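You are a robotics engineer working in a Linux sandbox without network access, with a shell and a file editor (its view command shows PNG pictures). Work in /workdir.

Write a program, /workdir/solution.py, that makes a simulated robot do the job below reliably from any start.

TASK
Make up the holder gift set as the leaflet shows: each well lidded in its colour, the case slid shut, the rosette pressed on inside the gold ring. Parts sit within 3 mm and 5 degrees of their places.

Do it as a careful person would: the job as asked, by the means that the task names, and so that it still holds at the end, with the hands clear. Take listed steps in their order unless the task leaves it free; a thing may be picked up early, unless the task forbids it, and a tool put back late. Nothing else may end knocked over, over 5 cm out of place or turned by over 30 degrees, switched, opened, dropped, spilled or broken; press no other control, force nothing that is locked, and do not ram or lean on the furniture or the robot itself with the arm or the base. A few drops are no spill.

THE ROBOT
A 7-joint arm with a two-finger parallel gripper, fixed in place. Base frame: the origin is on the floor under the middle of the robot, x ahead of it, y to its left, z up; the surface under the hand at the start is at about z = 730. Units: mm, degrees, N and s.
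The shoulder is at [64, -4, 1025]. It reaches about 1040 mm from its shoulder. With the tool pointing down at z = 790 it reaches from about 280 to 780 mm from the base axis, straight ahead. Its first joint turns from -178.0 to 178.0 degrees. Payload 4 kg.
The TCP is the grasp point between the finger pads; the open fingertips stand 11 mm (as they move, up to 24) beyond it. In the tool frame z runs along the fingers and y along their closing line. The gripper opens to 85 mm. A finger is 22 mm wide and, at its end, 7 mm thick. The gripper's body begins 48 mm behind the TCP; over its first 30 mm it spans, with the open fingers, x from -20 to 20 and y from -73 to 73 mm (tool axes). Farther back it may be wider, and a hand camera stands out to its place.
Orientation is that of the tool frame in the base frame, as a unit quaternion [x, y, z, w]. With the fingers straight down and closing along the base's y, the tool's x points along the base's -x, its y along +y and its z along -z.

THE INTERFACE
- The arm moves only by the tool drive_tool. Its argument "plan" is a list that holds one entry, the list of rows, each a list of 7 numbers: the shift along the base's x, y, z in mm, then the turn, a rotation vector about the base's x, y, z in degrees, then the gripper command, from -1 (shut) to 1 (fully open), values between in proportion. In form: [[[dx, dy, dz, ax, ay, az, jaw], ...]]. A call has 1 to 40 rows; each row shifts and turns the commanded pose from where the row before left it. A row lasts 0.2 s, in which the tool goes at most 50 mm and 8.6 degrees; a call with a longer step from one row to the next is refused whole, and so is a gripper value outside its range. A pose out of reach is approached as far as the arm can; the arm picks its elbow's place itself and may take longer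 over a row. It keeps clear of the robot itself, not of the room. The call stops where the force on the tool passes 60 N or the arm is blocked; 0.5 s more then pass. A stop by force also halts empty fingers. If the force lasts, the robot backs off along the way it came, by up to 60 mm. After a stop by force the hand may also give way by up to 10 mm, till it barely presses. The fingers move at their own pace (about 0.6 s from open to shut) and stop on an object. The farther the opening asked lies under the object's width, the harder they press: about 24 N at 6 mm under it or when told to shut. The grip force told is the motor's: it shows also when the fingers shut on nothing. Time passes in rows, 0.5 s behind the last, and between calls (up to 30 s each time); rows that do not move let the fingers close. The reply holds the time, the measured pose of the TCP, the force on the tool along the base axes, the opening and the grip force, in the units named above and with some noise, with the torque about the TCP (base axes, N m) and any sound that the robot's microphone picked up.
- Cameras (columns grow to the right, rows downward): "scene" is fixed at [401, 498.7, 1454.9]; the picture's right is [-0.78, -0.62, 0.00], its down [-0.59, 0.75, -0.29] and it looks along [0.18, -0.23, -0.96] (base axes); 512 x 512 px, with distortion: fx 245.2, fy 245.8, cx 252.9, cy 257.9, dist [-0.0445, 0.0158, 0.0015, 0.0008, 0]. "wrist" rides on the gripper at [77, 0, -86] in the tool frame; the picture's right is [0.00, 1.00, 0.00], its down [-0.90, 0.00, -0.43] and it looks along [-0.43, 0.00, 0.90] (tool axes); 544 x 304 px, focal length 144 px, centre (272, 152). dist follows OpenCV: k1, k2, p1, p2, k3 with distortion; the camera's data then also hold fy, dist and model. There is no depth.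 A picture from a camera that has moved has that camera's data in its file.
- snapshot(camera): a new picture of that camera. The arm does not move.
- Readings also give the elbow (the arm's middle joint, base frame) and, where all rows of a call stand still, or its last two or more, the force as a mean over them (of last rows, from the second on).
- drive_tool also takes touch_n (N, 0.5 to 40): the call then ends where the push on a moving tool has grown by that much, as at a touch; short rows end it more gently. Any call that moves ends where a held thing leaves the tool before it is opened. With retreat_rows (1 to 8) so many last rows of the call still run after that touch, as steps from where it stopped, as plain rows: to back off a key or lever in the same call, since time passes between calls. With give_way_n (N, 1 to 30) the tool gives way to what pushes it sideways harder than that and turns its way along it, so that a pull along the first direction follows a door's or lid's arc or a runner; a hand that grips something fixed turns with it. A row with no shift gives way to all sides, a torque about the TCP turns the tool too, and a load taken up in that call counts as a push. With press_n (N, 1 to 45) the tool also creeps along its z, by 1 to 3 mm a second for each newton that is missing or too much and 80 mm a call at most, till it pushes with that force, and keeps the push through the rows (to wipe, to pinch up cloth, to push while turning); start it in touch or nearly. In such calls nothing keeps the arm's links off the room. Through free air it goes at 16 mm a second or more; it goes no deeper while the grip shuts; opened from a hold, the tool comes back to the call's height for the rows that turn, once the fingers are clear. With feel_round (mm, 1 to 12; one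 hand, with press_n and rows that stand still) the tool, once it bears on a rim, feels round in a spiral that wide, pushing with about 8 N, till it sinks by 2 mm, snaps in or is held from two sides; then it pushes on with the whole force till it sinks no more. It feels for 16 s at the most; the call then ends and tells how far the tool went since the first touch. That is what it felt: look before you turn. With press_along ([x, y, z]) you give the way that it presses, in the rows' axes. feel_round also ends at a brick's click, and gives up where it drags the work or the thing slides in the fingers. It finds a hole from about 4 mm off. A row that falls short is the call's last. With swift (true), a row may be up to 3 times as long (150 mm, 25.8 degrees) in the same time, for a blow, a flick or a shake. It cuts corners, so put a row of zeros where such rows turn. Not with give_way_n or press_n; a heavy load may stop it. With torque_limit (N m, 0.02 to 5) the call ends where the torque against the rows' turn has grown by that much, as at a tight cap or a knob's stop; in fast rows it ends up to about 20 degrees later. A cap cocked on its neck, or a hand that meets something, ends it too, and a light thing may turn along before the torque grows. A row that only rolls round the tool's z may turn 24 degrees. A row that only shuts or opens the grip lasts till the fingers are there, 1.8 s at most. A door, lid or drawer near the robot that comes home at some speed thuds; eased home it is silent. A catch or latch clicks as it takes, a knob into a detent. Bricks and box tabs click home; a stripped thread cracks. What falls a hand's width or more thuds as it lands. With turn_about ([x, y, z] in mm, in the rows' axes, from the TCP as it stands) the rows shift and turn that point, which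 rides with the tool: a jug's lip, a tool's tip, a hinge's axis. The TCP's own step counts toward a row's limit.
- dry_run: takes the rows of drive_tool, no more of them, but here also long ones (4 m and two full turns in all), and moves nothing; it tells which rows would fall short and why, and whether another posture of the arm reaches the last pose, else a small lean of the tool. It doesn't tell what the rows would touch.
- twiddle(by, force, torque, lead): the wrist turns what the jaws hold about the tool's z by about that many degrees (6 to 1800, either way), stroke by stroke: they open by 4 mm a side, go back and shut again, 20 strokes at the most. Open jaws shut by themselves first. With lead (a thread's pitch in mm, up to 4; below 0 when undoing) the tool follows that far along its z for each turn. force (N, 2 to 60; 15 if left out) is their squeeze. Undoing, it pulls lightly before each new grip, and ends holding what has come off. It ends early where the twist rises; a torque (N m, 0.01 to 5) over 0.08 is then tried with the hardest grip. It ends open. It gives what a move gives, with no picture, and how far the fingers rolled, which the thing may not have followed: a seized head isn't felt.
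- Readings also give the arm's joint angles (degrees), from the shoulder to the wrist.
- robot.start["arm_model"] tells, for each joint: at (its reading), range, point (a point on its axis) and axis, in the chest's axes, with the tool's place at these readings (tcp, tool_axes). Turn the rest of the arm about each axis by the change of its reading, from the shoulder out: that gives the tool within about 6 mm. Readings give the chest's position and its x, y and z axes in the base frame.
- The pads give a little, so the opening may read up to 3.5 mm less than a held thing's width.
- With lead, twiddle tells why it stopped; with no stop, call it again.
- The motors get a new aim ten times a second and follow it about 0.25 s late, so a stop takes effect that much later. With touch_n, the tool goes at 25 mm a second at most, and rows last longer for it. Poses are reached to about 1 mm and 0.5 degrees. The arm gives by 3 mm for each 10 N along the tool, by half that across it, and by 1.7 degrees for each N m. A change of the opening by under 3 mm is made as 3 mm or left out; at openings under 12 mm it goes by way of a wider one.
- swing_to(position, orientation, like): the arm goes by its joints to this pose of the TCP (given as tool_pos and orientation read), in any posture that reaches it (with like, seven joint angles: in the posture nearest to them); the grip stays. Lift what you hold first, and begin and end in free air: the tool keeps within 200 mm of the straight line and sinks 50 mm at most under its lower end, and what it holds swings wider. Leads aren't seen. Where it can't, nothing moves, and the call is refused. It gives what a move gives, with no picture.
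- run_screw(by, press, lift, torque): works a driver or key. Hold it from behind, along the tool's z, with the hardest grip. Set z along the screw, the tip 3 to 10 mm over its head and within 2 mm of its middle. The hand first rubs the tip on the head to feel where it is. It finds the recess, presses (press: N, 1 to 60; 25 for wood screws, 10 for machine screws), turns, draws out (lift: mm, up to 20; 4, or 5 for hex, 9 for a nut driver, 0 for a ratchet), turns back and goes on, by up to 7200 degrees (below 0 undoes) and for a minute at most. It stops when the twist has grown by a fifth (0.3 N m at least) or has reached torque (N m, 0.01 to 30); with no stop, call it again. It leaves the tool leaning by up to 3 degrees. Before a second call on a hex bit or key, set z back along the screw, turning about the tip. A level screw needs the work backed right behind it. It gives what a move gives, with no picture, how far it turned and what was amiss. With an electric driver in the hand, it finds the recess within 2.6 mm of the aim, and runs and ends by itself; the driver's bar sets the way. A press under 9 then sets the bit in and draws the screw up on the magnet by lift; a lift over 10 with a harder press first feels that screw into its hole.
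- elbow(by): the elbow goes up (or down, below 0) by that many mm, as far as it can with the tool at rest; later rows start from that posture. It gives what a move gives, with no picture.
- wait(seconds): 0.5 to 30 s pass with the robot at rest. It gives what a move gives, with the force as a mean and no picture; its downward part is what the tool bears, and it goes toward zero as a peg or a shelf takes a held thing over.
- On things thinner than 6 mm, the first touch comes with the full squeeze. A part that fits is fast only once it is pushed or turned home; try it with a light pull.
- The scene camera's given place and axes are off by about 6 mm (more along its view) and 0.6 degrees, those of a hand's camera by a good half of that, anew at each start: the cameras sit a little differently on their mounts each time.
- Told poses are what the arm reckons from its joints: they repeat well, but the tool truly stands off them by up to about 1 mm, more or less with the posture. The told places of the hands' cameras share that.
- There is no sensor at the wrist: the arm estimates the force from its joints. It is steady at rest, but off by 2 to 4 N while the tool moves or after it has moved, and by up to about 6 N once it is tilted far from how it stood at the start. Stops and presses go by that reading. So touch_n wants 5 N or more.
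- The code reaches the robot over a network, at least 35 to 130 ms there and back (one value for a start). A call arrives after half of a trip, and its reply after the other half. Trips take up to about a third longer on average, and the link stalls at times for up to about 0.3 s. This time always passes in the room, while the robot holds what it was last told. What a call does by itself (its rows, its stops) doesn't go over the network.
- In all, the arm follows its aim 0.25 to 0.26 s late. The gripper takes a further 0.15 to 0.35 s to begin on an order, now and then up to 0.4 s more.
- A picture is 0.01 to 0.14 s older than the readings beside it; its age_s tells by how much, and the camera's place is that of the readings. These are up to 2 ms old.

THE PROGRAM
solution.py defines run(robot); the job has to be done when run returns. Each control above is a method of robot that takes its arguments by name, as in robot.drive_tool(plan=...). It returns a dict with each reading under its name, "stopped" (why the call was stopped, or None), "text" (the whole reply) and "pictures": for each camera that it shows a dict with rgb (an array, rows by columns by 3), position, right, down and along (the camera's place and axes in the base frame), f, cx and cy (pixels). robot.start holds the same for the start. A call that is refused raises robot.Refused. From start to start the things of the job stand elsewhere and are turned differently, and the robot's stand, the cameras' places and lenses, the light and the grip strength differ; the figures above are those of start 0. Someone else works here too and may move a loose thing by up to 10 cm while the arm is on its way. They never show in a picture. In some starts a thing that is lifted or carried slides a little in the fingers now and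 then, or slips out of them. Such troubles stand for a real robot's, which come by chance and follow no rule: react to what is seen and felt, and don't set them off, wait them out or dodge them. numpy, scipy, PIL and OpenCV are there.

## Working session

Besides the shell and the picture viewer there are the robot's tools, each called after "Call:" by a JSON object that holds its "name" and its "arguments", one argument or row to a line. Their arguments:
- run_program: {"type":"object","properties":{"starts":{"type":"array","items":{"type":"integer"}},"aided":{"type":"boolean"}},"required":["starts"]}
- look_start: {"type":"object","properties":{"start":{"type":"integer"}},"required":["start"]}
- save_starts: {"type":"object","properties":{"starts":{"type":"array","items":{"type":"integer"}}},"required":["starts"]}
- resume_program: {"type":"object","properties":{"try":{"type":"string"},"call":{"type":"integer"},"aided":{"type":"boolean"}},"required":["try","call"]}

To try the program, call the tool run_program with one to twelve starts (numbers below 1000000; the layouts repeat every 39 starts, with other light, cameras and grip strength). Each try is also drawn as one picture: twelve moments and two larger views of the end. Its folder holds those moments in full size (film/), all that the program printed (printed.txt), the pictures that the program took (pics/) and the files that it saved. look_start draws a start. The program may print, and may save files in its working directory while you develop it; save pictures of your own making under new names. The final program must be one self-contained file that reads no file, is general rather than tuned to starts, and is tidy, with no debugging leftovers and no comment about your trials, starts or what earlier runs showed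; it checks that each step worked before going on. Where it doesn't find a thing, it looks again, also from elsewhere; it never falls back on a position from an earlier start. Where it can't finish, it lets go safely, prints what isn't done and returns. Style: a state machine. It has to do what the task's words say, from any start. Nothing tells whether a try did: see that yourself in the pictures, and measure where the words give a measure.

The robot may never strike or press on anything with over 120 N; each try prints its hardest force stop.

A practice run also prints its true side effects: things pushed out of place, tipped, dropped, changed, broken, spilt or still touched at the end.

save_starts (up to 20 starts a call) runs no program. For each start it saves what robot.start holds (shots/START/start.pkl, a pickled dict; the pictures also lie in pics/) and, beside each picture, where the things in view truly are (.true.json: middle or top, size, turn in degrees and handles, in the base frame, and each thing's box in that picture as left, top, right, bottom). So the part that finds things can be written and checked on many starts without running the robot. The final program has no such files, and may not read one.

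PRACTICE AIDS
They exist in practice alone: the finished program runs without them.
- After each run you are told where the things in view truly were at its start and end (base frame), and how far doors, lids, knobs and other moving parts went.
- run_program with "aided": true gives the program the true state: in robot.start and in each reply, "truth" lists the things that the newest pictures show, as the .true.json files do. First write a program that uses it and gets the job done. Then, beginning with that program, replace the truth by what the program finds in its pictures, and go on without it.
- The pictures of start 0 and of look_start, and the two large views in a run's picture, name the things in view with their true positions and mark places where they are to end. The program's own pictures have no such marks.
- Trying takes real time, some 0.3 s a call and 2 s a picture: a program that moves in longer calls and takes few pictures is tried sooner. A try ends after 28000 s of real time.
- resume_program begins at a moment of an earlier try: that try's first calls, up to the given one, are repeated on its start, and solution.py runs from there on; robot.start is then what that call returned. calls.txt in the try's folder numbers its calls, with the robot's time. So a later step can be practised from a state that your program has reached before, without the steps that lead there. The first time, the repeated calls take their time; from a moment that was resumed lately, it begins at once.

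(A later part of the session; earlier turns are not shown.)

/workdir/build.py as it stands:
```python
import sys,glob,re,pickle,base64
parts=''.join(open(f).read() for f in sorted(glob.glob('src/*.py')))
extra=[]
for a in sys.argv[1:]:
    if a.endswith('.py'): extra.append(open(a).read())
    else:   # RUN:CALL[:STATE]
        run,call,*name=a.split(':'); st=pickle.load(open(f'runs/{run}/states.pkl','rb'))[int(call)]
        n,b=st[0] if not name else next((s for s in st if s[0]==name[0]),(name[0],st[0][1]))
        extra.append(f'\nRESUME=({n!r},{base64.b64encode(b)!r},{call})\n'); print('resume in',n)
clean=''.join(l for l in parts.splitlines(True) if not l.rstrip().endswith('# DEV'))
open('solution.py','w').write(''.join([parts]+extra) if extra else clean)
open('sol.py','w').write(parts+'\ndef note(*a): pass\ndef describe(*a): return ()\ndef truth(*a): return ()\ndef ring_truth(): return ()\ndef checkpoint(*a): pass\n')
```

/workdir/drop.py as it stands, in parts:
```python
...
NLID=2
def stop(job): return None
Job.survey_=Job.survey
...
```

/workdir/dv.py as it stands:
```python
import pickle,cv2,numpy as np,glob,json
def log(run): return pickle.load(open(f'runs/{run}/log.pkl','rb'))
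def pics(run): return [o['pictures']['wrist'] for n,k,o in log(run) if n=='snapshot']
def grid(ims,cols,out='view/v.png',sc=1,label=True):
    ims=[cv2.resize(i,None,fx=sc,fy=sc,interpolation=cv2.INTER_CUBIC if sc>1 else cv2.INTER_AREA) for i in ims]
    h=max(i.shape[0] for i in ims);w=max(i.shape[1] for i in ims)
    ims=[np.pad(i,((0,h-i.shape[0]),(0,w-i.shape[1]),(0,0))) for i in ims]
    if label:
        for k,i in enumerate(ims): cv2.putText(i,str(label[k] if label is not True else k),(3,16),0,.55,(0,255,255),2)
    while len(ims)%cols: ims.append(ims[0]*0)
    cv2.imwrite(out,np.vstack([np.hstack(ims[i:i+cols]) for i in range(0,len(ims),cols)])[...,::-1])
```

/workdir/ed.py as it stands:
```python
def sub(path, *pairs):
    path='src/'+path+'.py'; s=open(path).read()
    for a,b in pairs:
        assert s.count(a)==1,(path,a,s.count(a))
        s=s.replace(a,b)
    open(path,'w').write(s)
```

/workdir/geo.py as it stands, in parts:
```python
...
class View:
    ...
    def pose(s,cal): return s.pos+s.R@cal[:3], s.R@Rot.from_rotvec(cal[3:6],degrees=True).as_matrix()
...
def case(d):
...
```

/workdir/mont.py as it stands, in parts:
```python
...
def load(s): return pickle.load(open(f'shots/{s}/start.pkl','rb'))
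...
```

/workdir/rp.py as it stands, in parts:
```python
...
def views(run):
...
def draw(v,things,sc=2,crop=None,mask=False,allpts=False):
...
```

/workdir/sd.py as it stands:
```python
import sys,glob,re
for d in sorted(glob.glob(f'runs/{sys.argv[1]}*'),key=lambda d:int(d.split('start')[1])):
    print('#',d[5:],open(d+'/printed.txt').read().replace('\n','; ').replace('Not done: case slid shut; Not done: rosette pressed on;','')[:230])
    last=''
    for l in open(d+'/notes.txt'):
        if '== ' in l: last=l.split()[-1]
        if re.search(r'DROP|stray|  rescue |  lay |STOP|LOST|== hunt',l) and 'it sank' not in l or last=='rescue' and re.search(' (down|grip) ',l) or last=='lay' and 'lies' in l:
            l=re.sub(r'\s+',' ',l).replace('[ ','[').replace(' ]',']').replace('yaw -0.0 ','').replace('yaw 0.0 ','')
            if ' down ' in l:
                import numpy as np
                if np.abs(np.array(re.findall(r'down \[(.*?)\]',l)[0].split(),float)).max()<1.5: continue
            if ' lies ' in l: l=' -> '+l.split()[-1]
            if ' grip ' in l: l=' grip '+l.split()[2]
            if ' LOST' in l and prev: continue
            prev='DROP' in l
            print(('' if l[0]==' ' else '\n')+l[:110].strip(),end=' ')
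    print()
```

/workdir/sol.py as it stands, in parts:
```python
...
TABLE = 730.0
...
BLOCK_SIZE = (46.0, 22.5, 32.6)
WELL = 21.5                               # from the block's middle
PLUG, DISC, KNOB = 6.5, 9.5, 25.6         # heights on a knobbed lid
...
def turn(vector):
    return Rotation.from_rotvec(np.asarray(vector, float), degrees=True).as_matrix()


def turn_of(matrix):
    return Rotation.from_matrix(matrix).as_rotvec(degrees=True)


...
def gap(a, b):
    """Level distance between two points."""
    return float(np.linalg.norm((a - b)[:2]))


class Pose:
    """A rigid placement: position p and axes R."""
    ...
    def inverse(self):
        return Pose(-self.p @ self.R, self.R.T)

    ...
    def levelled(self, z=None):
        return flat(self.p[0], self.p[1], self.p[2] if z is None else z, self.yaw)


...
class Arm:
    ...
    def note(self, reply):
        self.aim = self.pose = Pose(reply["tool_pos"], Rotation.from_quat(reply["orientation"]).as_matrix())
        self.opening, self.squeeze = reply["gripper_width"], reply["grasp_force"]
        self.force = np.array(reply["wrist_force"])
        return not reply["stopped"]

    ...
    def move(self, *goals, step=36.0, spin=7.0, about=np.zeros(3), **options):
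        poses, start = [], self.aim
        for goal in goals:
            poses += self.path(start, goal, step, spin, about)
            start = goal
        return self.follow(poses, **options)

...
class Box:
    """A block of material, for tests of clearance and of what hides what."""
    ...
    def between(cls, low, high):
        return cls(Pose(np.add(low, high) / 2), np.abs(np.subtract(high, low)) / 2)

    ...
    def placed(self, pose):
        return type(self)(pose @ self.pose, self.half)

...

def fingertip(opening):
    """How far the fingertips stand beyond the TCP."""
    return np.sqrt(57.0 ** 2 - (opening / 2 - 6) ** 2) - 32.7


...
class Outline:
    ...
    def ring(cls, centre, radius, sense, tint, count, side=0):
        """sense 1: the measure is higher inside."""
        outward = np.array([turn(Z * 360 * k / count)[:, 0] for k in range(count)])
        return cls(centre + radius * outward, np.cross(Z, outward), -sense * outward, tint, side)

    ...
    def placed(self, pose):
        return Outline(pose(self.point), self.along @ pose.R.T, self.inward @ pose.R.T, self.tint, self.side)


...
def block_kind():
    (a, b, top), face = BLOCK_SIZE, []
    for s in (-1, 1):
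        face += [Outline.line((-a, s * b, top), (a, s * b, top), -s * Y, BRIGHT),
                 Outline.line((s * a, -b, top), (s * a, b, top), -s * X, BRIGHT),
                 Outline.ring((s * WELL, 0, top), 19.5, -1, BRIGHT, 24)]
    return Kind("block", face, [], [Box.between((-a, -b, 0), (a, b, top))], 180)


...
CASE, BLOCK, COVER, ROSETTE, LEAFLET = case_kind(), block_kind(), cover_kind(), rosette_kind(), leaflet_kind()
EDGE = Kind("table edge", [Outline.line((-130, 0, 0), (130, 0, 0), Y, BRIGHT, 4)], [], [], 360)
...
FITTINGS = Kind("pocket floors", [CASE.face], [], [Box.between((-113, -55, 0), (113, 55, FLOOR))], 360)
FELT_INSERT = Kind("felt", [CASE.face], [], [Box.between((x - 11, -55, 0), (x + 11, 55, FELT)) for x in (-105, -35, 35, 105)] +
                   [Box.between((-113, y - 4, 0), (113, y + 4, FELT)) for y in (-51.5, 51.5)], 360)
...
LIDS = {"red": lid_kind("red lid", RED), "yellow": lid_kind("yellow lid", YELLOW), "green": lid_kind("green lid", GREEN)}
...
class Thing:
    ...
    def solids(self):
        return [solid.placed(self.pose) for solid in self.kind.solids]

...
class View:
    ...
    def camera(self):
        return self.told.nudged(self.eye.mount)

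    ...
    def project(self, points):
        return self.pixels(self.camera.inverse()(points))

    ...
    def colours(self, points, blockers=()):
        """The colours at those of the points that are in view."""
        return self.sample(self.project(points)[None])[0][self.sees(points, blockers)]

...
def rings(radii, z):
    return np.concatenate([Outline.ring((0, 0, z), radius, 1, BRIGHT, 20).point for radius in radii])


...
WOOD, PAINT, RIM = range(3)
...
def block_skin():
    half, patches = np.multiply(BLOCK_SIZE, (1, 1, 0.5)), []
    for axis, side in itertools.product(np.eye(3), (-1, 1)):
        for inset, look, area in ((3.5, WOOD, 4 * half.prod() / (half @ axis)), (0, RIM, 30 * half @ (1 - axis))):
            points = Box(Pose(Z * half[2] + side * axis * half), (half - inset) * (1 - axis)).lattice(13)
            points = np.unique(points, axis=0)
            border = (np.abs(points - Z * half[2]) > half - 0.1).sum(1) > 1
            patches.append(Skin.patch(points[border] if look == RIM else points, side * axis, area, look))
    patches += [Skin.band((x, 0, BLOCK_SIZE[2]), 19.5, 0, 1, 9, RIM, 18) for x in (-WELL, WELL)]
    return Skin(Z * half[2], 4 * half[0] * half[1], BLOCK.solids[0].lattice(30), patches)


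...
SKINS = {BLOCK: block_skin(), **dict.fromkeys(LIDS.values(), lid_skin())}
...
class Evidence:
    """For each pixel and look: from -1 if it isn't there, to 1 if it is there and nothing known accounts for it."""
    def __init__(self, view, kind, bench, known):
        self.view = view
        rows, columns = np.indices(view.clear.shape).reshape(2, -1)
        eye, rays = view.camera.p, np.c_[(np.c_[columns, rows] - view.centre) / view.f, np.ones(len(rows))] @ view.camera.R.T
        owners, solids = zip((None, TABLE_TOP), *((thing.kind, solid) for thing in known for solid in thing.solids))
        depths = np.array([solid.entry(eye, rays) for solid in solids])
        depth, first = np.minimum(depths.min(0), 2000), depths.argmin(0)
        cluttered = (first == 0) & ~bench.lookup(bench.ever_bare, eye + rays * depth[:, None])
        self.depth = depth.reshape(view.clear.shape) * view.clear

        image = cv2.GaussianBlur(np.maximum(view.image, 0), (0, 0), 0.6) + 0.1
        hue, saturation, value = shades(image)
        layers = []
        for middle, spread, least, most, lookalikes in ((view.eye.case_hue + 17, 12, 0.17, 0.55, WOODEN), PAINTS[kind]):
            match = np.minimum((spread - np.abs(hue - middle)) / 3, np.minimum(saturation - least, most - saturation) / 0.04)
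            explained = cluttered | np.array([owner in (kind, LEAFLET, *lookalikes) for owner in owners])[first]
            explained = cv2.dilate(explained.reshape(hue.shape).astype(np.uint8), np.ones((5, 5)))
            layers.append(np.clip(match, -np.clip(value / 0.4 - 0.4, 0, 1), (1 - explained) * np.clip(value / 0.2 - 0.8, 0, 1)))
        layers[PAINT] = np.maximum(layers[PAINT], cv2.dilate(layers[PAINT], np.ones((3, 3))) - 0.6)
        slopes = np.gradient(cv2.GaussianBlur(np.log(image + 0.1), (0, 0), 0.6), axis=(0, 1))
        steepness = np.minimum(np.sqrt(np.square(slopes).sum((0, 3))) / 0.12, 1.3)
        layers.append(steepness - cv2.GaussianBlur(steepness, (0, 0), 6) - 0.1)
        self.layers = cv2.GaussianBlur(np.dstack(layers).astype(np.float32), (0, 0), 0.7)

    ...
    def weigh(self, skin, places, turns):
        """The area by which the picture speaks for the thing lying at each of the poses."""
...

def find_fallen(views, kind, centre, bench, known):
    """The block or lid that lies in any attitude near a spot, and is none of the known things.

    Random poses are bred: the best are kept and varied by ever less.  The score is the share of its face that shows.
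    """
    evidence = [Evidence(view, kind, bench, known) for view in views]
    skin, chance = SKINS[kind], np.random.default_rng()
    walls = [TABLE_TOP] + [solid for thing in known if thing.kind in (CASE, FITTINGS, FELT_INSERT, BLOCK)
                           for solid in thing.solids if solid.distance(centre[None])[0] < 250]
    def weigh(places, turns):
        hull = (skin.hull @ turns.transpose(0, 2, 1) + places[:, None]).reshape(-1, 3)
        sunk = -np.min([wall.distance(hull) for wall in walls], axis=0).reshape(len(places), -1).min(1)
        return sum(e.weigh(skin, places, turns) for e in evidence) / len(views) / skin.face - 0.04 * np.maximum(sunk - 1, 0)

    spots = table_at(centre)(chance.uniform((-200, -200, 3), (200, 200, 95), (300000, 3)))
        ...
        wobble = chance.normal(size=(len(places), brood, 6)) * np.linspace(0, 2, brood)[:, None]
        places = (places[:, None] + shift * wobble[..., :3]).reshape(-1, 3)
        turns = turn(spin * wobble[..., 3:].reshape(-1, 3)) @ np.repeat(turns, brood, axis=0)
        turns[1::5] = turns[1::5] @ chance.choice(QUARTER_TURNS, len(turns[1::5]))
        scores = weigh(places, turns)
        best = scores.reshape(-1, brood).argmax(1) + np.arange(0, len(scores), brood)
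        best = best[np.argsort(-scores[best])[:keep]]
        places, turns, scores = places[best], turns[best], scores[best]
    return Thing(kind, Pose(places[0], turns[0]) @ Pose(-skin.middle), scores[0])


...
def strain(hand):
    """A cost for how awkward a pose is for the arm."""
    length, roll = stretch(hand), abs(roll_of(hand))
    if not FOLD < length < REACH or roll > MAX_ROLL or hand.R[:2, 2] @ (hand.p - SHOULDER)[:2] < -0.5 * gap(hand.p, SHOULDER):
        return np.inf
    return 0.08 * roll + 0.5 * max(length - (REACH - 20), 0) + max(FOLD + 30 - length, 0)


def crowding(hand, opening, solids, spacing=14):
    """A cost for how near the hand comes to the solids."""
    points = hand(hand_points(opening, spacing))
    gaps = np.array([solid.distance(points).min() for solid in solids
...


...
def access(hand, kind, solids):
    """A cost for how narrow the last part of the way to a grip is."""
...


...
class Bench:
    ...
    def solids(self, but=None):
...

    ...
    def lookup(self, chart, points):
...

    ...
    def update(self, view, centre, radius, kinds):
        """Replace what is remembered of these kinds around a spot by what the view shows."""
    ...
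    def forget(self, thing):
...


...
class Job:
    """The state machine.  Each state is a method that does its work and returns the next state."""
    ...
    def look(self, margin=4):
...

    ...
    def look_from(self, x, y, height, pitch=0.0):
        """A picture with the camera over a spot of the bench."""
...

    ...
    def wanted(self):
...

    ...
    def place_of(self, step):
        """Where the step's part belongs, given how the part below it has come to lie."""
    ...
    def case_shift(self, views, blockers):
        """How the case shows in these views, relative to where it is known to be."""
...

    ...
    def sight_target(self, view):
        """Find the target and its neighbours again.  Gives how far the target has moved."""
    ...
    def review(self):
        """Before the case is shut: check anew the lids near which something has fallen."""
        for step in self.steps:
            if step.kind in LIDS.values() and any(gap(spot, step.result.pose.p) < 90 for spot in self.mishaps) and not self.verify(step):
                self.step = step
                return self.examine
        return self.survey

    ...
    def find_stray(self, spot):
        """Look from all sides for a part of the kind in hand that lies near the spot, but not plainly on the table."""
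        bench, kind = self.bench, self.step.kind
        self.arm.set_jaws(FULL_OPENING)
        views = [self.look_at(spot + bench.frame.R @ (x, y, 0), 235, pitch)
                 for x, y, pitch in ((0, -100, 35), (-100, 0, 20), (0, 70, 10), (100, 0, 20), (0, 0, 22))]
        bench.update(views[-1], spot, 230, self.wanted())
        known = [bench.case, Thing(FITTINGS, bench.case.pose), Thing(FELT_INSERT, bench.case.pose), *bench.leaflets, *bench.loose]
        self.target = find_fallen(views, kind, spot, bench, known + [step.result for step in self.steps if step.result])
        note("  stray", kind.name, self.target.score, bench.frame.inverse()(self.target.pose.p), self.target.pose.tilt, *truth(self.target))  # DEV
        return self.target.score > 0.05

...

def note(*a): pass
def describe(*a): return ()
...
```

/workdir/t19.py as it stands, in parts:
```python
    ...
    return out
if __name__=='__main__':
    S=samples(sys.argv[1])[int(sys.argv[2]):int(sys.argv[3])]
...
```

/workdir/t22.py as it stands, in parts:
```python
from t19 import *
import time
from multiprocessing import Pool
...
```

```bash
cd /workdir && cat > rs.py <<'E'
"""replay find_fallen: rs.py RUN:CALL ... [-e]"""
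import sys,io,zlib,pickle,time,re
from rp import *
import sol
_KINDS={k.name:k for k in [CASE,BLOCK,COVER,ROSETTE,LEAFLET,EDGE,*LIDS.values()]}
class U(pickle.Unpickler):
    def persistent_load(s,i): return _KINDS[i[1:]] if i[0]=='K' else None if i=='R' else getattr(sol,i[1:])
def state(run,call):
    st=pickle.load(open(f'runs/{run}/states.pkl','rb')); c=max(k for k in st if k<call)
    job=Job.__new__(Job); job.__dict__.update(U(io.BytesIO(zlib.decompress(st[c][-1][1]))).load()); return job
def replay(arg):
    run,call=arg.split(':'); call=int(call); job=state(run,call); V,_=views(run)
    vs=[V[k] for k in V if k<=call][-5:]
    for v in vs: v.eye=job.eye
    b=job.bench; kind=job.step.kind; spot=job.mishaps[-1]
    b.update(vs[-1],spot,230,job.wanted())
    known=[b.case,Thing(FITTINGS,b.case.pose),Thing(FELT_INSERT,b.case.pose),*b.leaflets,*b.loose]+[s.result for s in job.steps if s.result]
    f=find_fallen(vs,kind,spot,b,known); c=f.pose(Z*(16.3 if kind is BLOCK else 12.8))
    ts=[t for v in vs for t in v.truth if ('block' if kind is BLOCK else 'knobbed') in t['name']]
    t=min(ts,key=lambda t:np.linalg.norm(c-t['centre'])); g=min(ts,key=lambda t:gap(spot,np.array(t['centre']))-50*(t['tilt']>3))
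    ims=[]
    for v in vs:
        if '-e' in sys.argv: im=cv2.resize(np.clip(Evidence(v,kind,b,known).layers*127+127,0,255).astype(np.uint8),None,fx=2,fy=2)
        else: im=draw(v,[],sc=2)
        sk=SKINS[kind]; P=f.pose(sk.point+sk.middle); ok=(((sk.normal@f.pose.R.T)*(v.camera.p-P)).sum(1)>0)&(sk.look==RIM)
        for q in v.project(P[ok]): cv2.circle(im,tuple(((q+.5)*2-.5).round().astype(int)),1,(0,255,255),-1)
        w,h=220,170
        cc=(v.project(np.array(g['centre']))*2).astype(int);a=int(np.clip(cc[0]-w//2,0,im.shape[1]-w));bb=int(np.clip(cc[1]-h//2,0,im.shape[0]-h))
        ims.append(im[bb:bb+h,a:a+w].copy())
    return f"{arg} {kind.name} {f.score:.2f} err {(c-t['centre']).round(1)} tilt {f.pose.tilt:.0f}/{t['tilt']} up {(b.frame.R.T@f.pose.R[:,2]).round(1)}",ims
if __name__=='__main__':
    from multiprocessing import Pool
    with Pool(2) as p: R=p.map(replay,[a for a in sys.argv[1:] if ':' in a])
    for r in R: print(r[0])
    grid([i for r in R for i in r[1]],5,label=None)
E
export OMP_NUM_THREADS=1; python3 rs.py 059_start1:78 059_start1:282 059_start1:298 059_start3:128 059_start3:191
```

```text
059_start1:78 block 0.73 err [ 0.9 -0.5  1.1] tilt 88/90 up [-0.2  1.   0. ]
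059_start1:282 green lid 0.95 err [ 0.7 -1.7  2.7] tilt 13/33 up [-0.2  0.   1. ]
059_start1:298 green lid 0.95 err [ 1.4 -1.9  4. ] tilt 12/37 up [-0.2 -0.   1. ]
059_start3:128 red lid 0.03 err [128.2 -92.7  13.4] tilt 161/0 up [-0.2  0.2 -0.9]
059_start3:191 red lid 0.18 err [-1.   1.9  1.6] tilt 1/0 up [-0.  0.  1.]
```

View /workdir/view/v.png

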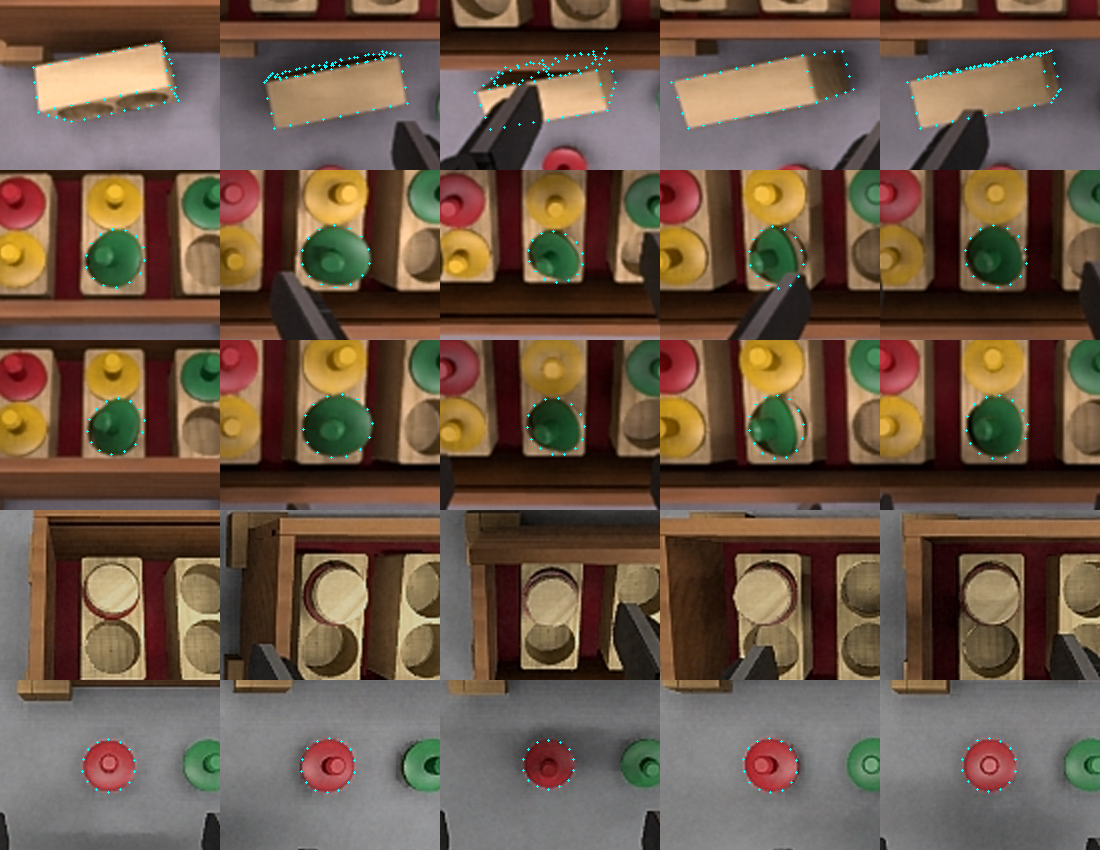

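```bash
cd /workdir && python3 - <<'E'
from ed import sub
sub('d_shapes',('''def fingertip(opening):''','''class Holder(Box):
    """A box with two wells in its top."""

    def distance(self, points):
        x, y, z = self.pose.inverse()(points).T
        return np.maximum(super().distance(points), np.minimum(WELL_RADIUS - np.hypot(np.abs(x) - WELL, y), z + 8))


def fingertip(opening):'''),
("Outline.ring((s * WELL, 0, top), 19.5,","Outline.ring((s * WELL, 0, top), WELL_RADIUS,"),
("[Box.between((-a, -b, 0), (a, b, top))], 180)","[Holder.between((-a, -b, 0), (a, b, top))], 180)"))
sub('a_head',("WELL = 21.5                               # from the block's middle","WELL, WELL_RADIUS = 21.5, 19.5            # a well's axis from the block's middle, and its radius"))
sub('f_strays',("BLOCK_SIZE[2]), 19.5, 0, 1, 9","BLOCK_SIZE[2]), WELL_RADIUS, 0, 1, 9"),
('''        cluttered = (first == 0) & ~bench.lookup(bench.ever_bare, eye + rays * depth[:, None])
        self.depth = depth.reshape(view.clear.shape) * view.clear
''','''        hits = eye + rays * depth[:, None]
        cluttered = (first == 0) & ~bench.lookup(bench.ever_bare, hits)
        wells = sum((first == k) & (solid.distance(hits) > 1) for k, solid in enumerate(solids) if owners[k] is BLOCK)
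        wells = np.broadcast_to(wells, len(hits)).reshape(view.clear.shape) > 0
        self.depth = (depth.reshape(wells.shape) + 12 * wells) * view.clear
'''),
('''            layers.append(np.clip(match,''','''            explained = np.where(wells & (kind is not BLOCK) & (not layers), dim, explained)
            layers.append(np.clip(match,'''),
('''        layers = []
''','''        dim = np.clip(8.5 - 10 * value / cv2.dilate(value, np.ones((31, 31))), 0, 1)       # as an empty well is
        layers = []
'''),
('''        return sum(e.weigh(skin, places, turns) for e in evidence) / len(views) / skin.face - 0.04 * np.maximum(sunk - 1, 0)
''','''        taken = sum(np.linalg.norm(places - thing.pose(skin.middle), axis=1) < 9 for thing in known if thing.kind is kind)
        return sum(e.weigh(skin, places, turns) for e in evidence) / len(views) / skin.face - 0.04 * np.maximum(sunk - 1, 0) - taken
'''),
('''    return Thing(kind, Pose(places[0], turns[0]) @ Pose(-skin.middle), scores[0])
''','''    ways = [Pose(places[0], turns[0] @ turn(X * angle)) @ Pose(-skin.middle) for angle in (0, 180)]
    return Thing(kind, max(ways, key=lambda pose: wells_show(views, pose, walls)) if kind is BLOCK else ways[0], scores[0])
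'''),
('''def find_fallen(''','''def wells_show(views, pose, blockers):
    """How much darker the pictures are in the wells of a block at this pose than around them."""
    inside = np.concatenate([rings((13, 17), BLOCK_SIZE[2]) + X * x for x in (-WELL, WELL)])
    around = [(x, y, BLOCK_SIZE[2]) for x in (-42, -38, -3, 0, 3, 38, 42) for y in (-19, -17, 17, 19)]
    total = 0.0
    for view in views:
        sight = pose.inverse()(view.camera.p) - Z * BLOCK_SIZE[2]
        dark, light = (view.colours(pose(points), blockers).sum(1) for points in (inside, around))
        if sight[2] > 0 and min(len(dark), len(light)) > 8:
            total += sight[2] / np.linalg.norm(sight) * (0.88 - np.median(dark) / np.median(light))
    return total


def find_fallen('''))
sub('h_job',("((0, -100, 35), (-100, 0, 20), (0, 70, 10), (100, 0, 20), (0, 0, 22))","((0, -120, 35), (-100, 0, 10), (0, 80, 0), (100, 0, 10), (0, 0, 15))"))
E
python3 build.py dev.py drop.py; export OMP_NUM_THREADS=1; python3 rs.py 059_start1:78 059_start1:282 059_start1:298 059_start3:128 059_start3:191 059_start1:99 059_start1:120 059_start3:40 059_start4:223 059_start3:170;  python3 t22.py '058*' | cut -c1-60 | grep -E '^(1|7|18|19|21) ';python3 t22.py '057*'
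```

```text
059_start1:78 block 0.73 err [ 0.8 -0.5  1. ] tilt 88/90 up [-0.2  1.   0. ]
059_start1:282 green lid 0.95 err [ 0.3 -1.8  2.9] tilt 13/33 up [-0.2 -0.   1. ]
059_start1:298 green lid 0.98 err [-0.  -0.9  2.7] tilt 28/37 up [-0.5 -0.1  0.9]
059_start3:128 red lid 0.56 err [ 0.4  1.6 -2. ] tilt 179/172 up [-0.  0. -1.]
059_start3:191 red lid 0.52 err [-0.2  2.9 -1.3] tilt 160/160 up [-0.1 -0.3 -0.9]
059_start1:99 block 1.24 err [-0.4 -0.7  0.1] tilt 178/180 up [-0.  0. -1.]
059_start1:120 block 0.58 err [-0.9 -1.1 -0.5] tilt 89/90 up [-0.5 -0.9  0. ]
059_start3:40 block 0.49 err [-1.   1.5  0.2] tilt 64/63 up [0.  0.9 0.4]
059_start4:223 yellow lid 0.73 err [ 0.3 -0.4  3.4] tilt 41/46 up [-0.7  0.   0.8]
059_start3:170 red lid 0.86 err [-0.5  0.6 -0.1] tilt 11/21 up [0.1 0.1 1. ]Traceback (most recent call last):
  File "/workdir/t22.py", line 43, in <module>
    S=samples(sys.argv[1])[:int(os.environ.get("N",99))]
                                ^^
NameError: name 'os' is not defined. Did you forget to import 'os'?
Traceback (most recent call last):
  File "/workdir/t22.py", line 43, in <module>
    S=samples(sys.argv[1])[:int(os.environ.get("N",99))]
                                ^^
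NameError: name 'os' is not defined. Did you forget to import 'os'?
```

```bash
cd /workdir && sed -i 's/^import time/import time,os/' t22.py && python3 - <<'E'
from ed import sub
sub('f_strays',("(0, 18.5, 0, -1, 4, RIM))","(0, 18.5, 0, -1, 4, RIM), (KNOB - 0.5, 6, 0, 1, 12, RIM, 10))"),
("            total += sight[2]","            note('wells',sight[2] / np.linalg.norm(sight),float(np.median(dark) / np.median(light)),len(dark),len(light))  # DEV\n            total += sight[2]"))
E
python3 build.py dev.py drop.py; sed -i 's/^def note(\*a): pass/def note(*a): print(*a) if a[0]=="wells" else 0/' sol.py; export OMP_NUM_THREADS=1; python3 rs.py 059_start1:78 059_start1:282 059_start1:298 059_start4:223 059_start3:170 059_start3:233 059_start3:422 -e
```

```text
wells 0.12690358156484705 0.6414536833763123 80 28
wells 0.30802144961995565 0.4681832492351532 30 9
wells 0.03612652685172097 1.0465831756591797 80 28
wells 0.24929845369269765 0.6596153974533081 80 28
059_start1:78 block 0.73 err [ 0.7 -0.5  0.9] tilt 88/90 up [-0.2  1.   0. ]
059_start1:282 green lid 0.98 err [-1.  -0.9  0.9] tilt 28/33 up [-0.5 -0.1  0.9]
059_start1:298 green lid 1.02 err [ 0.1 -1.1  2.1] tilt 28/37 up [-0.5 -0.1  0.9]
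059_start4:223 yellow lid 0.75 err [ 0.3 -0.4  1.6] tilt 41/46 up [-0.7  0.   0.8]
059_start3:170 red lid 0.92 err [-0.2  1.3 -0.4] tilt 15/21 up [0.1 0.2 1. ]
059_start3:233 red lid 1.05 err [-0.2  0.3 -0.6] tilt 11/15 up [0.  0.2 1. ]
059_start3:422 red lid 1.01 err [-0.6  0.9 -0.9] tilt 16/24 up [0.1 0.2 1. ]
```

View /workdir/view/v.png

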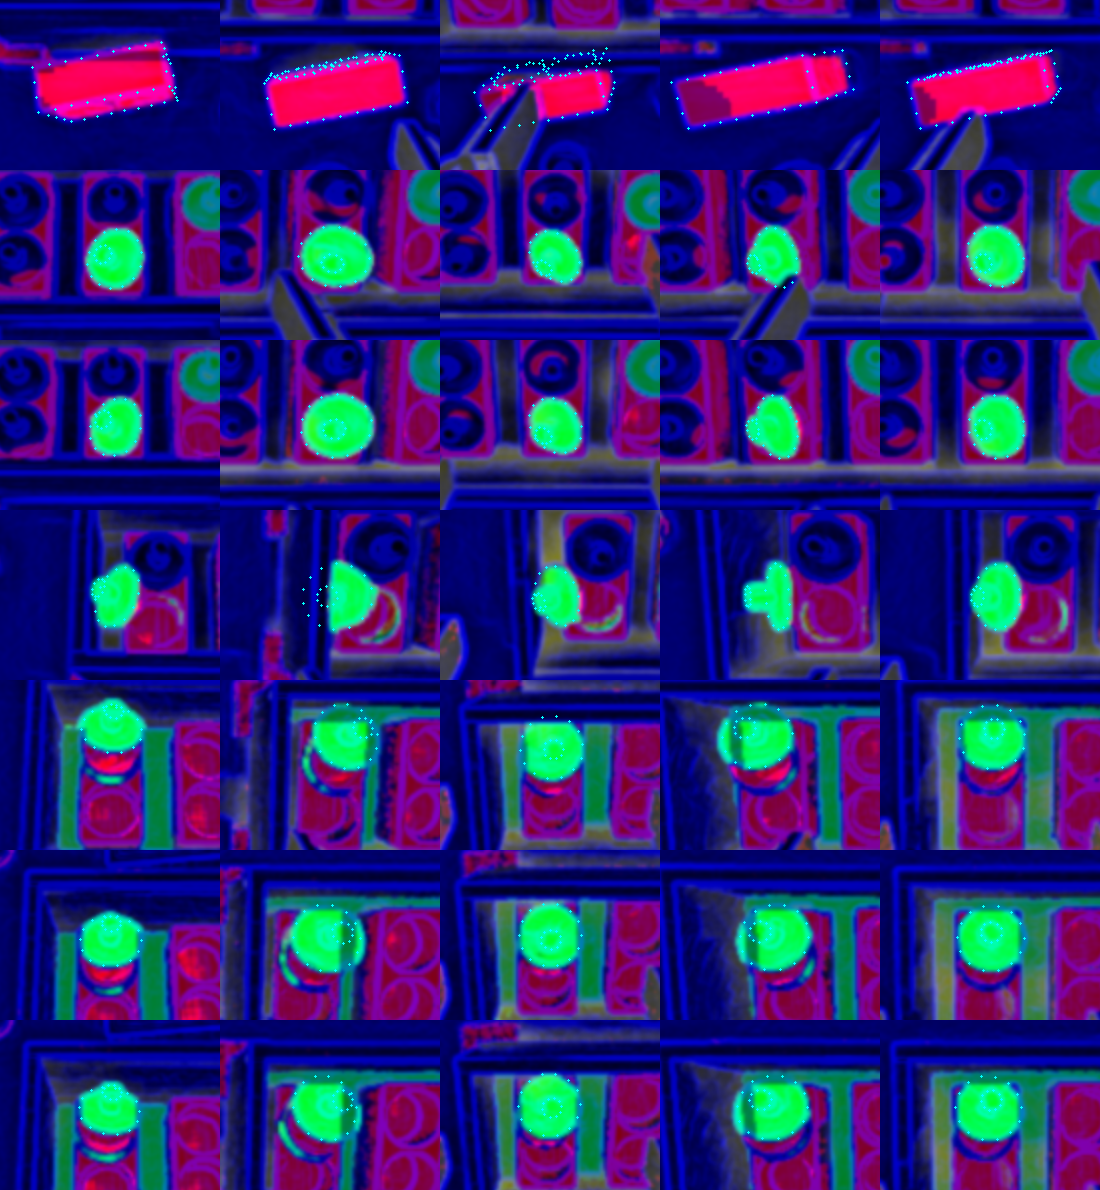

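```bash
cd /workdir && python3 - <<'E'
s=open('src/f_strays.py').read()
i=s.index('def wells_show'); j=s.index('def find_fallen')
s=s[:i]+'''def wells_show(views, pose, blockers):
    """How much darker the pictures are in the wells of a block at this pose than beside them."""
    total = 0.0
    for view, y in itertools.product(views, (-14, -11, 11, 14)):
        sight = pose.inverse()(view.camera.p) - Z * BLOCK_SIZE[2]
        dark, light = (view.colours(pose([(x, y, BLOCK_SIZE[2]) for x in xs]), blockers).sum(1)
                       for xs in ((-29, -22, -15, 15, 22, 29), (-42, -2, 2, 42)))
        if sight[2] > 0 and len(dark) + len(light) > 7:
            total += sight[2] / np.linalg.norm(sight) * (0.88 - np.median(dark) / np.median(light))
    note('wells',total)  # DEV
    return total


'''+s[j:]
open('src/f_strays.py','w').write(s)
E
python3 build.py dev.py drop.py; sed -i 's/^def note(\*a): pass/def note(*a): print(*a) if a[0]=="wells" else 0/' sol.py; export OMP_NUM_THREADS=1; python3 rs.py 059_start1:78 059_start1:120;  python3 t22.py '057*'; python3 t22.py '058*' | cut -c1-60 | grep -E '^(1|7|18|19|21) '; sed -i '/wells.,total/d' src/f_strays.py; sed -n '/\[298\]/,/\[305\]/p' runs/059_start1/notes.txt | cut -c1-150
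```

```text
wells -0.0677242408722021
wells -0.26395452128307234
059_start1:78 block 0.73 err [ 0.8 -0.8  1. ] tilt 91/90 up [ 0.2 -1.  -0. ]
059_start1:120 block 0.58 err [-1.2 -1.3 -0.4] tilt 89/90 up [-0.5 -0.9  0. ]
wells 1.04005374547214
wells -0.14061444459355057
wells 5.158127158365106
wells 0.0
wells -0.2887261058024396
wells 0.1112294424124059
wells 5.07217481197049
wells 0.0
wells 2.926450039717739
wells 0.0
wells 0.07027047208330892
wells -0.6503011162691689
wells -0.0076406614644681185
wells -0.14394885518483377
wells 5.094248959205606
wells 0.0
0 block score 0.33 err [ 0.7 -2.  -0.9] tilt 74/72 17.3s
1 block score 0.42 err [-0.3 -0.6  0.3] tilt 53/53 16.5s
2 block score 0.12 err [0.1 0.5 1.6] tilt 89/90 15.9s
3 block score 0.77 err [ 0.1 -0.6  1. ] tilt 0/0 16.2s
4 block score 0.29 err [ 0.9 -1.3  1.6] tilt 87/90 16.3s
5 block score 0.72 err [ 0.2 -0.1 -0.1] tilt 90/90 15.4s
6 block score 0.69 err [-1.2 -0.3  0.6] tilt 0/0 16.4s
7 block score 0.73 err [-0.9  0.4  1. ] tilt 7/7 16.4s
1 yellow lid score 0.50 err [-0.5 -0.4 -1. ] tilt 170/169 9.
7 yellow lid score 0.25 err [-0.2 -1.  -1.6] tilt 172/180 10
18 green lid score 0.46 err [-1.6  0.5 -0.4] tilt 168/170 11
19 yellow lid score 0.04 err [  94.1 -119.1  -20.1] tilt 17/
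21 green lid score 0.01 err [-91.9 111.3  -9. ] tilt 15/0 11
[298]   stray green lid 0.95 [  5.2 -20.4  36.5] 13.49 ERR [ 2.5 -0.7  4. ] yaw -0.0 tilt 37
[298] == rescue
[298]   rescue 14.00 slope 13.49 [ 2.2  0.7 -9.7] roll -28.30 [-0.   0.  40.3]
[301]   down [ 0.3 -0.3 -0.3] [-0.4 -0.1  2. ]
[302]   grip 14.50 42.00 [0.2 2.5 1.7]
[302] == lay
[302]   lay [-330.  -120.    39.9] slope 0.00 tilt 0.15
[304] == recover
[304]   LOST at [-331.9 -118.3   31.7]
[309]   lies ERR [-3.8 -9.7  5.5] yaw 0.0 tilt 36
[309] == examine
[319]   stray green lid 1.10 [-327.4 -104.8   29.3] 20.88 ERR [ 0.7 -0.7  2.2] yaw 0.0 tilt 36
[319] == rescue
[319]   rescue 42.00 slope 20.88 [-0.   3.6 -9.3] roll -1.94 [ 0.   0.  23.3]
[322]   down [-2.1  0.3  5.5] [-0.2 -1.   3.5]
[323] == examine
[333]   stray green lid 0.20 [-327.1 -103.1   32. ] 26.79 ERR [-0.  -0.9  4.4] yaw 0.0 tilt 35
[333] == rescue
[333]   rescue 42.00 slope 26.79 [ 0.3  4.5 -8.9] roll 31.27 [ 0.  -0.  23.3]
[336]   down [-2.1 -0.5  4.5] [-2.1 -0.3  0.4]
[337] == examine
[337] == choose
[337] == approach
[338] green lid on the near well of block 2 cost 12.46 tip 0.00 lean 0.00 roll 7.54
[339] == choose
[339] == hunt
[341] == choose
[341] == approach
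[342] green lid on the near well of block 2 cost 13.41 tip 0.00 lean 0.00 roll 22.13
[343] == choose
[343] == hunt
[345] == choose
[345] == approach
[346] green lid on the near well of block 2 cost 13.41 tip 0.00 lean 0.00 roll 21.56
[347] == choose
[347] == hunt
[349] == choose
[349] == approach
[350] green lid on the near well of block 2 cost 13.47 tip 0.00 lean 0.00 roll 21.91
[351] == choose
[351] == hunt
[353] == choose
[353] == approach
[354] green lid on the near well of block 2 cost 13.39 tip 0.00 lean 0.00 roll 21.98
[355] == choose
[355] == hunt
[357] == choose
[357] == approach
[358] green lid on the near well of block 2 cost 13.35 tip 0.00 lean 0.00 roll 21.72
[359] == choose
[359] == hunt
[361] == choose
[361] == approach
[362] green lid on the near well of block 2 cost 13.30 tip 0.00 lean 0.00 roll 21.87
[363] == choose
[363] == hunt
[365] == choose
[365] == approach
[366] green lid on the near well of block 2 cost 13.36 tip 0.00 lean 0.00 roll 22.17
[367] == choose
[367] == finish
```

```bash
cd /workdir && python3 - <<'E'
from ed import sub
sub('h_job',
('''        note("  lay", self.bench.frame.inverse()(hand.p)''','''        self.uncock()
        note("  lay", self.bench.frame.inverse()(hand.p)'''),
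('''    def lay(self):''','''    def uncock(self):
        """A lid that hangs askew in a well may be wedged there, and would lift the block: turn it upright first."""
        lid, disc = self.target.pose, Z * PLUG
        wells = [self.place_of(step)(disc) for step in self.steps if step.kind in LIDS.values()]
        if self.step.kind is not BLOCK and 12 < lid.tilt < 55 and min(np.linalg.norm(lid(disc) - well) for well in wells) < 9:
            axis = np.cross(lid.R[:, 2], Z)
            hand = Pose(lid(disc), turn(axis / np.linalg.norm(axis) * lid.tilt) @ lid.R) @ Pose(-disc) @ self.hold
            if crowding(hand, self.handle.width, self.bench.solids()) + strain(hand) < np.inf:
                self.arm.move(hand, spin=2, about=self.hold.inverse()(disc), touch_n=15)
                note("  uncocked", turn_of(self.arm.pose.R @ hand.R.T), self.arm.force)  # DEV

    def lay(self):'''),
('''        if not found:
            self.bench.forget(old)
            return np.inf
''','''        if not found:
            self.bench.forget(old)
            self.mishaps.append(old.pose.p)
            return np.inf
'''),
('''        if self.sight_target(self.look()) > 10 or access(self.target.pose @ self.hold, kind, self.solids(self.target)) == np.inf:
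''','''        moved = self.sight_target(self.look())
        if moved == np.inf and kind in SKINS:
            return self.examine
        if moved > 10 or access(self.target.pose @ self.hold, kind, self.solids(self.target)) == np.inf:
'''))
E
grep -n "examine" runs/059_start1/notes.txt | sed -n 6,9p; python3 build.py dev.py drop.py 059_start1:272
```

```text
135:[202] == examine
200:[272] == examine
206:[288] == examine
217:[309] == examine
resume in examine
```

Call:
{"name": "resume_program", "arguments": {
  "try": "059_start1",
  "call": 272,
  "aided": true
}}

```text
start 1: the program ran to its end; ended at 747 s after 110 calls; force stops 0; side effects: none; picture: runs/060_start1/film.png
truly, at the start (base frame, mm): waxed holder block middle [335.0, 411.0, 746.0], turned 48.0 degrees; waxed holder block middle [423.0, 553.0, 746.0], turned -149.0 degrees; waxed holder block middle [365.0, 302.0, 746.0], turned -152.0 degrees; knobbed lid middle [404.0, 210.0, 743.0], turned -68.0 degrees; knobbed lid middle [642.0, 130.0, 743.0], turned -174.0 degrees; knobbed lid middle [528.0, 185.0, 743.0], turned -56.0 degrees; knobbed lid middle [433.0, 450.0, 743.0], turned 154.0 degrees; knobbed lid middle [705.0, 194.0, 743.0], turned 51.0 degrees; knobbed lid middle [520.0, 49.0, 743.0], turned 55.0 degrees; sliding fretwork lid middle [713.0, 10.0, 748.0], turned -136.0 degrees; stick-on rosette middle [164.0, 426.0, 740.0], turned -107.0 degrees
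truly, at the end (base frame, mm): waxed holder block middle [512.0, 370.0, 752.0], turned 45.0 degrees; waxed holder block middle [610.0, 271.0, 752.0], turned -135.0 degrees; waxed holder block middle [561.0, 322.0, 752.0], turned -135.0 degrees; knobbed lid middle [527.0, 385.0, 775.0], turned -58.0 degrees; knobbed lid middle [576.0, 337.0, 775.0], turned -19.0 degrees; knobbed lid middle [545.0, 307.0, 775.0], turned -31.0 degrees; knobbed lid middle [497.0, 355.0, 775.0], turned 153.0 degrees; knobbed lid middle [626.0, 285.0, 775.0], turned 66.0 degrees; knobbed lid middle [595.0, 256.0, 775.0], turned 110.0 degrees; sliding fretwork lid middle [713.0, 10.0, 748.0], turned -136.0 degrees; stick-on rosette middle [164.0, 426.0, 740.0], turned -107.0 degrees; presentation case middle [560.0, 321.0, 766.0], turned -45.0 degrees; leaflet middle [803.0, 411.0, 863.0], turned -49.0 degrees
Not done: case slid shut
Not done: rosette pressed on
```

```bash
cd /workdir && python3 sd.py 060 | cut -c1-200; grep -E "uncock|result|== (review|examine)" runs/060_start1/notes.txt | cut -c1-130; grep -E "touch|FELT|STOP|stirred" runs/060_start1/notes.txt | cut -c1-100 | head -20
```

```text
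# 060_start1  

[282] stray green lid 1.01 [4.3 -20.9 35.5] 25.68 ERR [0.4 -1. 1.1] tilt 33 
[282] rescue 14.00 slope 5.77 [1. 0.3 -9.9] roll -73.35 [6.8 2.5 39.] grip 14.50 
[287] lay [150. -140. 38.2] slope 20.00 tilt 0.05 -> 0 
[334] STOP stopped in row 13: the held thing left the tool; the commanded pose is now the measured one 
[334] LOST at [83.1 -50.9 97.9] 
[272] == examine
[287]   uncocked [-0.1 -0.3  0.1] [-1.1  0.6  1.7]
[294] == examine
[326]   result 1.00 [-1.2  1.4 -0.6] [ 0.6 -0.2  0. ] ERR [ 0.7 -1.4 -0.4] yaw -0.0 tilt 0
[338] == examine
[357]   result 0.99 [ 0.4  0.5 -0.4] [ 0.7 -0.8  0. ] ERR [ 1.9 -1.5 -0.2] yaw -0.0 tilt 0
[357] == review
[361]   result 1.00 [ 0.6 -0.4 -0.7] [-0.6 -0.6  0. ] ERR [ 1.6 -1.1 -0.5] yaw 0.0 tilt 0
[365]   result 0.99 [0.4 1.4 0.2] [-0.6 -0.4  0. ] ERR [ 1.9 -1.2  0.4] yaw 0.0 tilt 0
[369]   result 0.97 [ 1.2 -0.5 -0.4] [-0.8 -0.3 -0. ] ERR [ 1.4 -1.5 -0.2] yaw 0.0 tilt 0
[373]   result 0.97 [0.7 0.6 0.2] [ 0.2 -0.7  0. ] ERR [ 1.6 -0.8  0.4] yaw -0.0 tilt 0
[377]   result 0.99 [-1.2  1.4 -0.6] [ 0.7 -0.3  0. ] ERR [ 0.7 -1.3 -0.4] yaw -0.0 tilt 0
[381]   result 0.99 [ 0.5  0.4 -0.5] [ 0.6 -1.  -0. ] ERR [ 1.9 -1.5 -0.4] yaw -0.0 tilt 0
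[306]   touch (0, 0) [ 0.8 -0.6  6.4] [-1.2  0.4  0.7]
[308]   touch (-1.4, -0.5) [-1.4  0.9  5.6] [-0.2  0.   0.2]
[310]   touch (0.5, 1.4) [0.9 0.5 5.6] [-0.6  0.9  0.5]
[312]   touch (1.4, -0.5) [ 0.9 -0.6  5.7] [-0.7  0.6  0.9]
[314]   touch (-1.1, 1.1) [-0.3  1.2  5.7] [-1.   0.5 -0.1]
[316]   touch (0, -1.6) [-0.9 -1.3  5.7] [-0.2  0.6  0.7]
[318]   touch (0, 0) [ 0.2 -0.1  5.7] [-0.6 -0.7  0.9]
[319]    STOP stopped in row 3: it sank and bears again, or is held from two sides; the commanded po
[319]   FELT [-1.1  2.8 -0.8] [-1.2  1.2  0.8]
[320]   stirred [-0.   3.1 -0.6] [-0.4  0.3  4.2]
[334]    STOP stopped in row 13: the held thing left the tool; the commanded pose is now the measure
[350]   touch (0, 0) [-0.3 -0.6 -0.7] [ 0.7 -0.6  0.2]
[351]   stirred [ 0.9  0.6 -1.1] [ 0.5 -0.5  5. ]
```

```bash
cd /workdir && python3 - <<'E'
from ed import sub
sub('h_job',
('''        """Before the case is shut: check anew the lids near which something has fallen."""
''','''        """Before the case is shut: check anew the lids near which something has fallen, and where the case stands."""
'''),
('''                return self.examine
        return self.survey
''','''                return self.examine
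        case = self.bench.case
        seen = self.case_shift([self.look_from(x, 20, 215) for x in (-60, 60)], self.placed()) @ case.pose
        if gap(seen.p, case.pose.p) > 1.5:
            case.pose = seen.levelled(TABLE)
        return self.survey
'''))
s=open('drop.py').read(); s=s[:s.index('def stop(job)')]; open('drop.py','w').write(s)
E
python3 build.py dev.py drop.py
```

```text
(no output)
```

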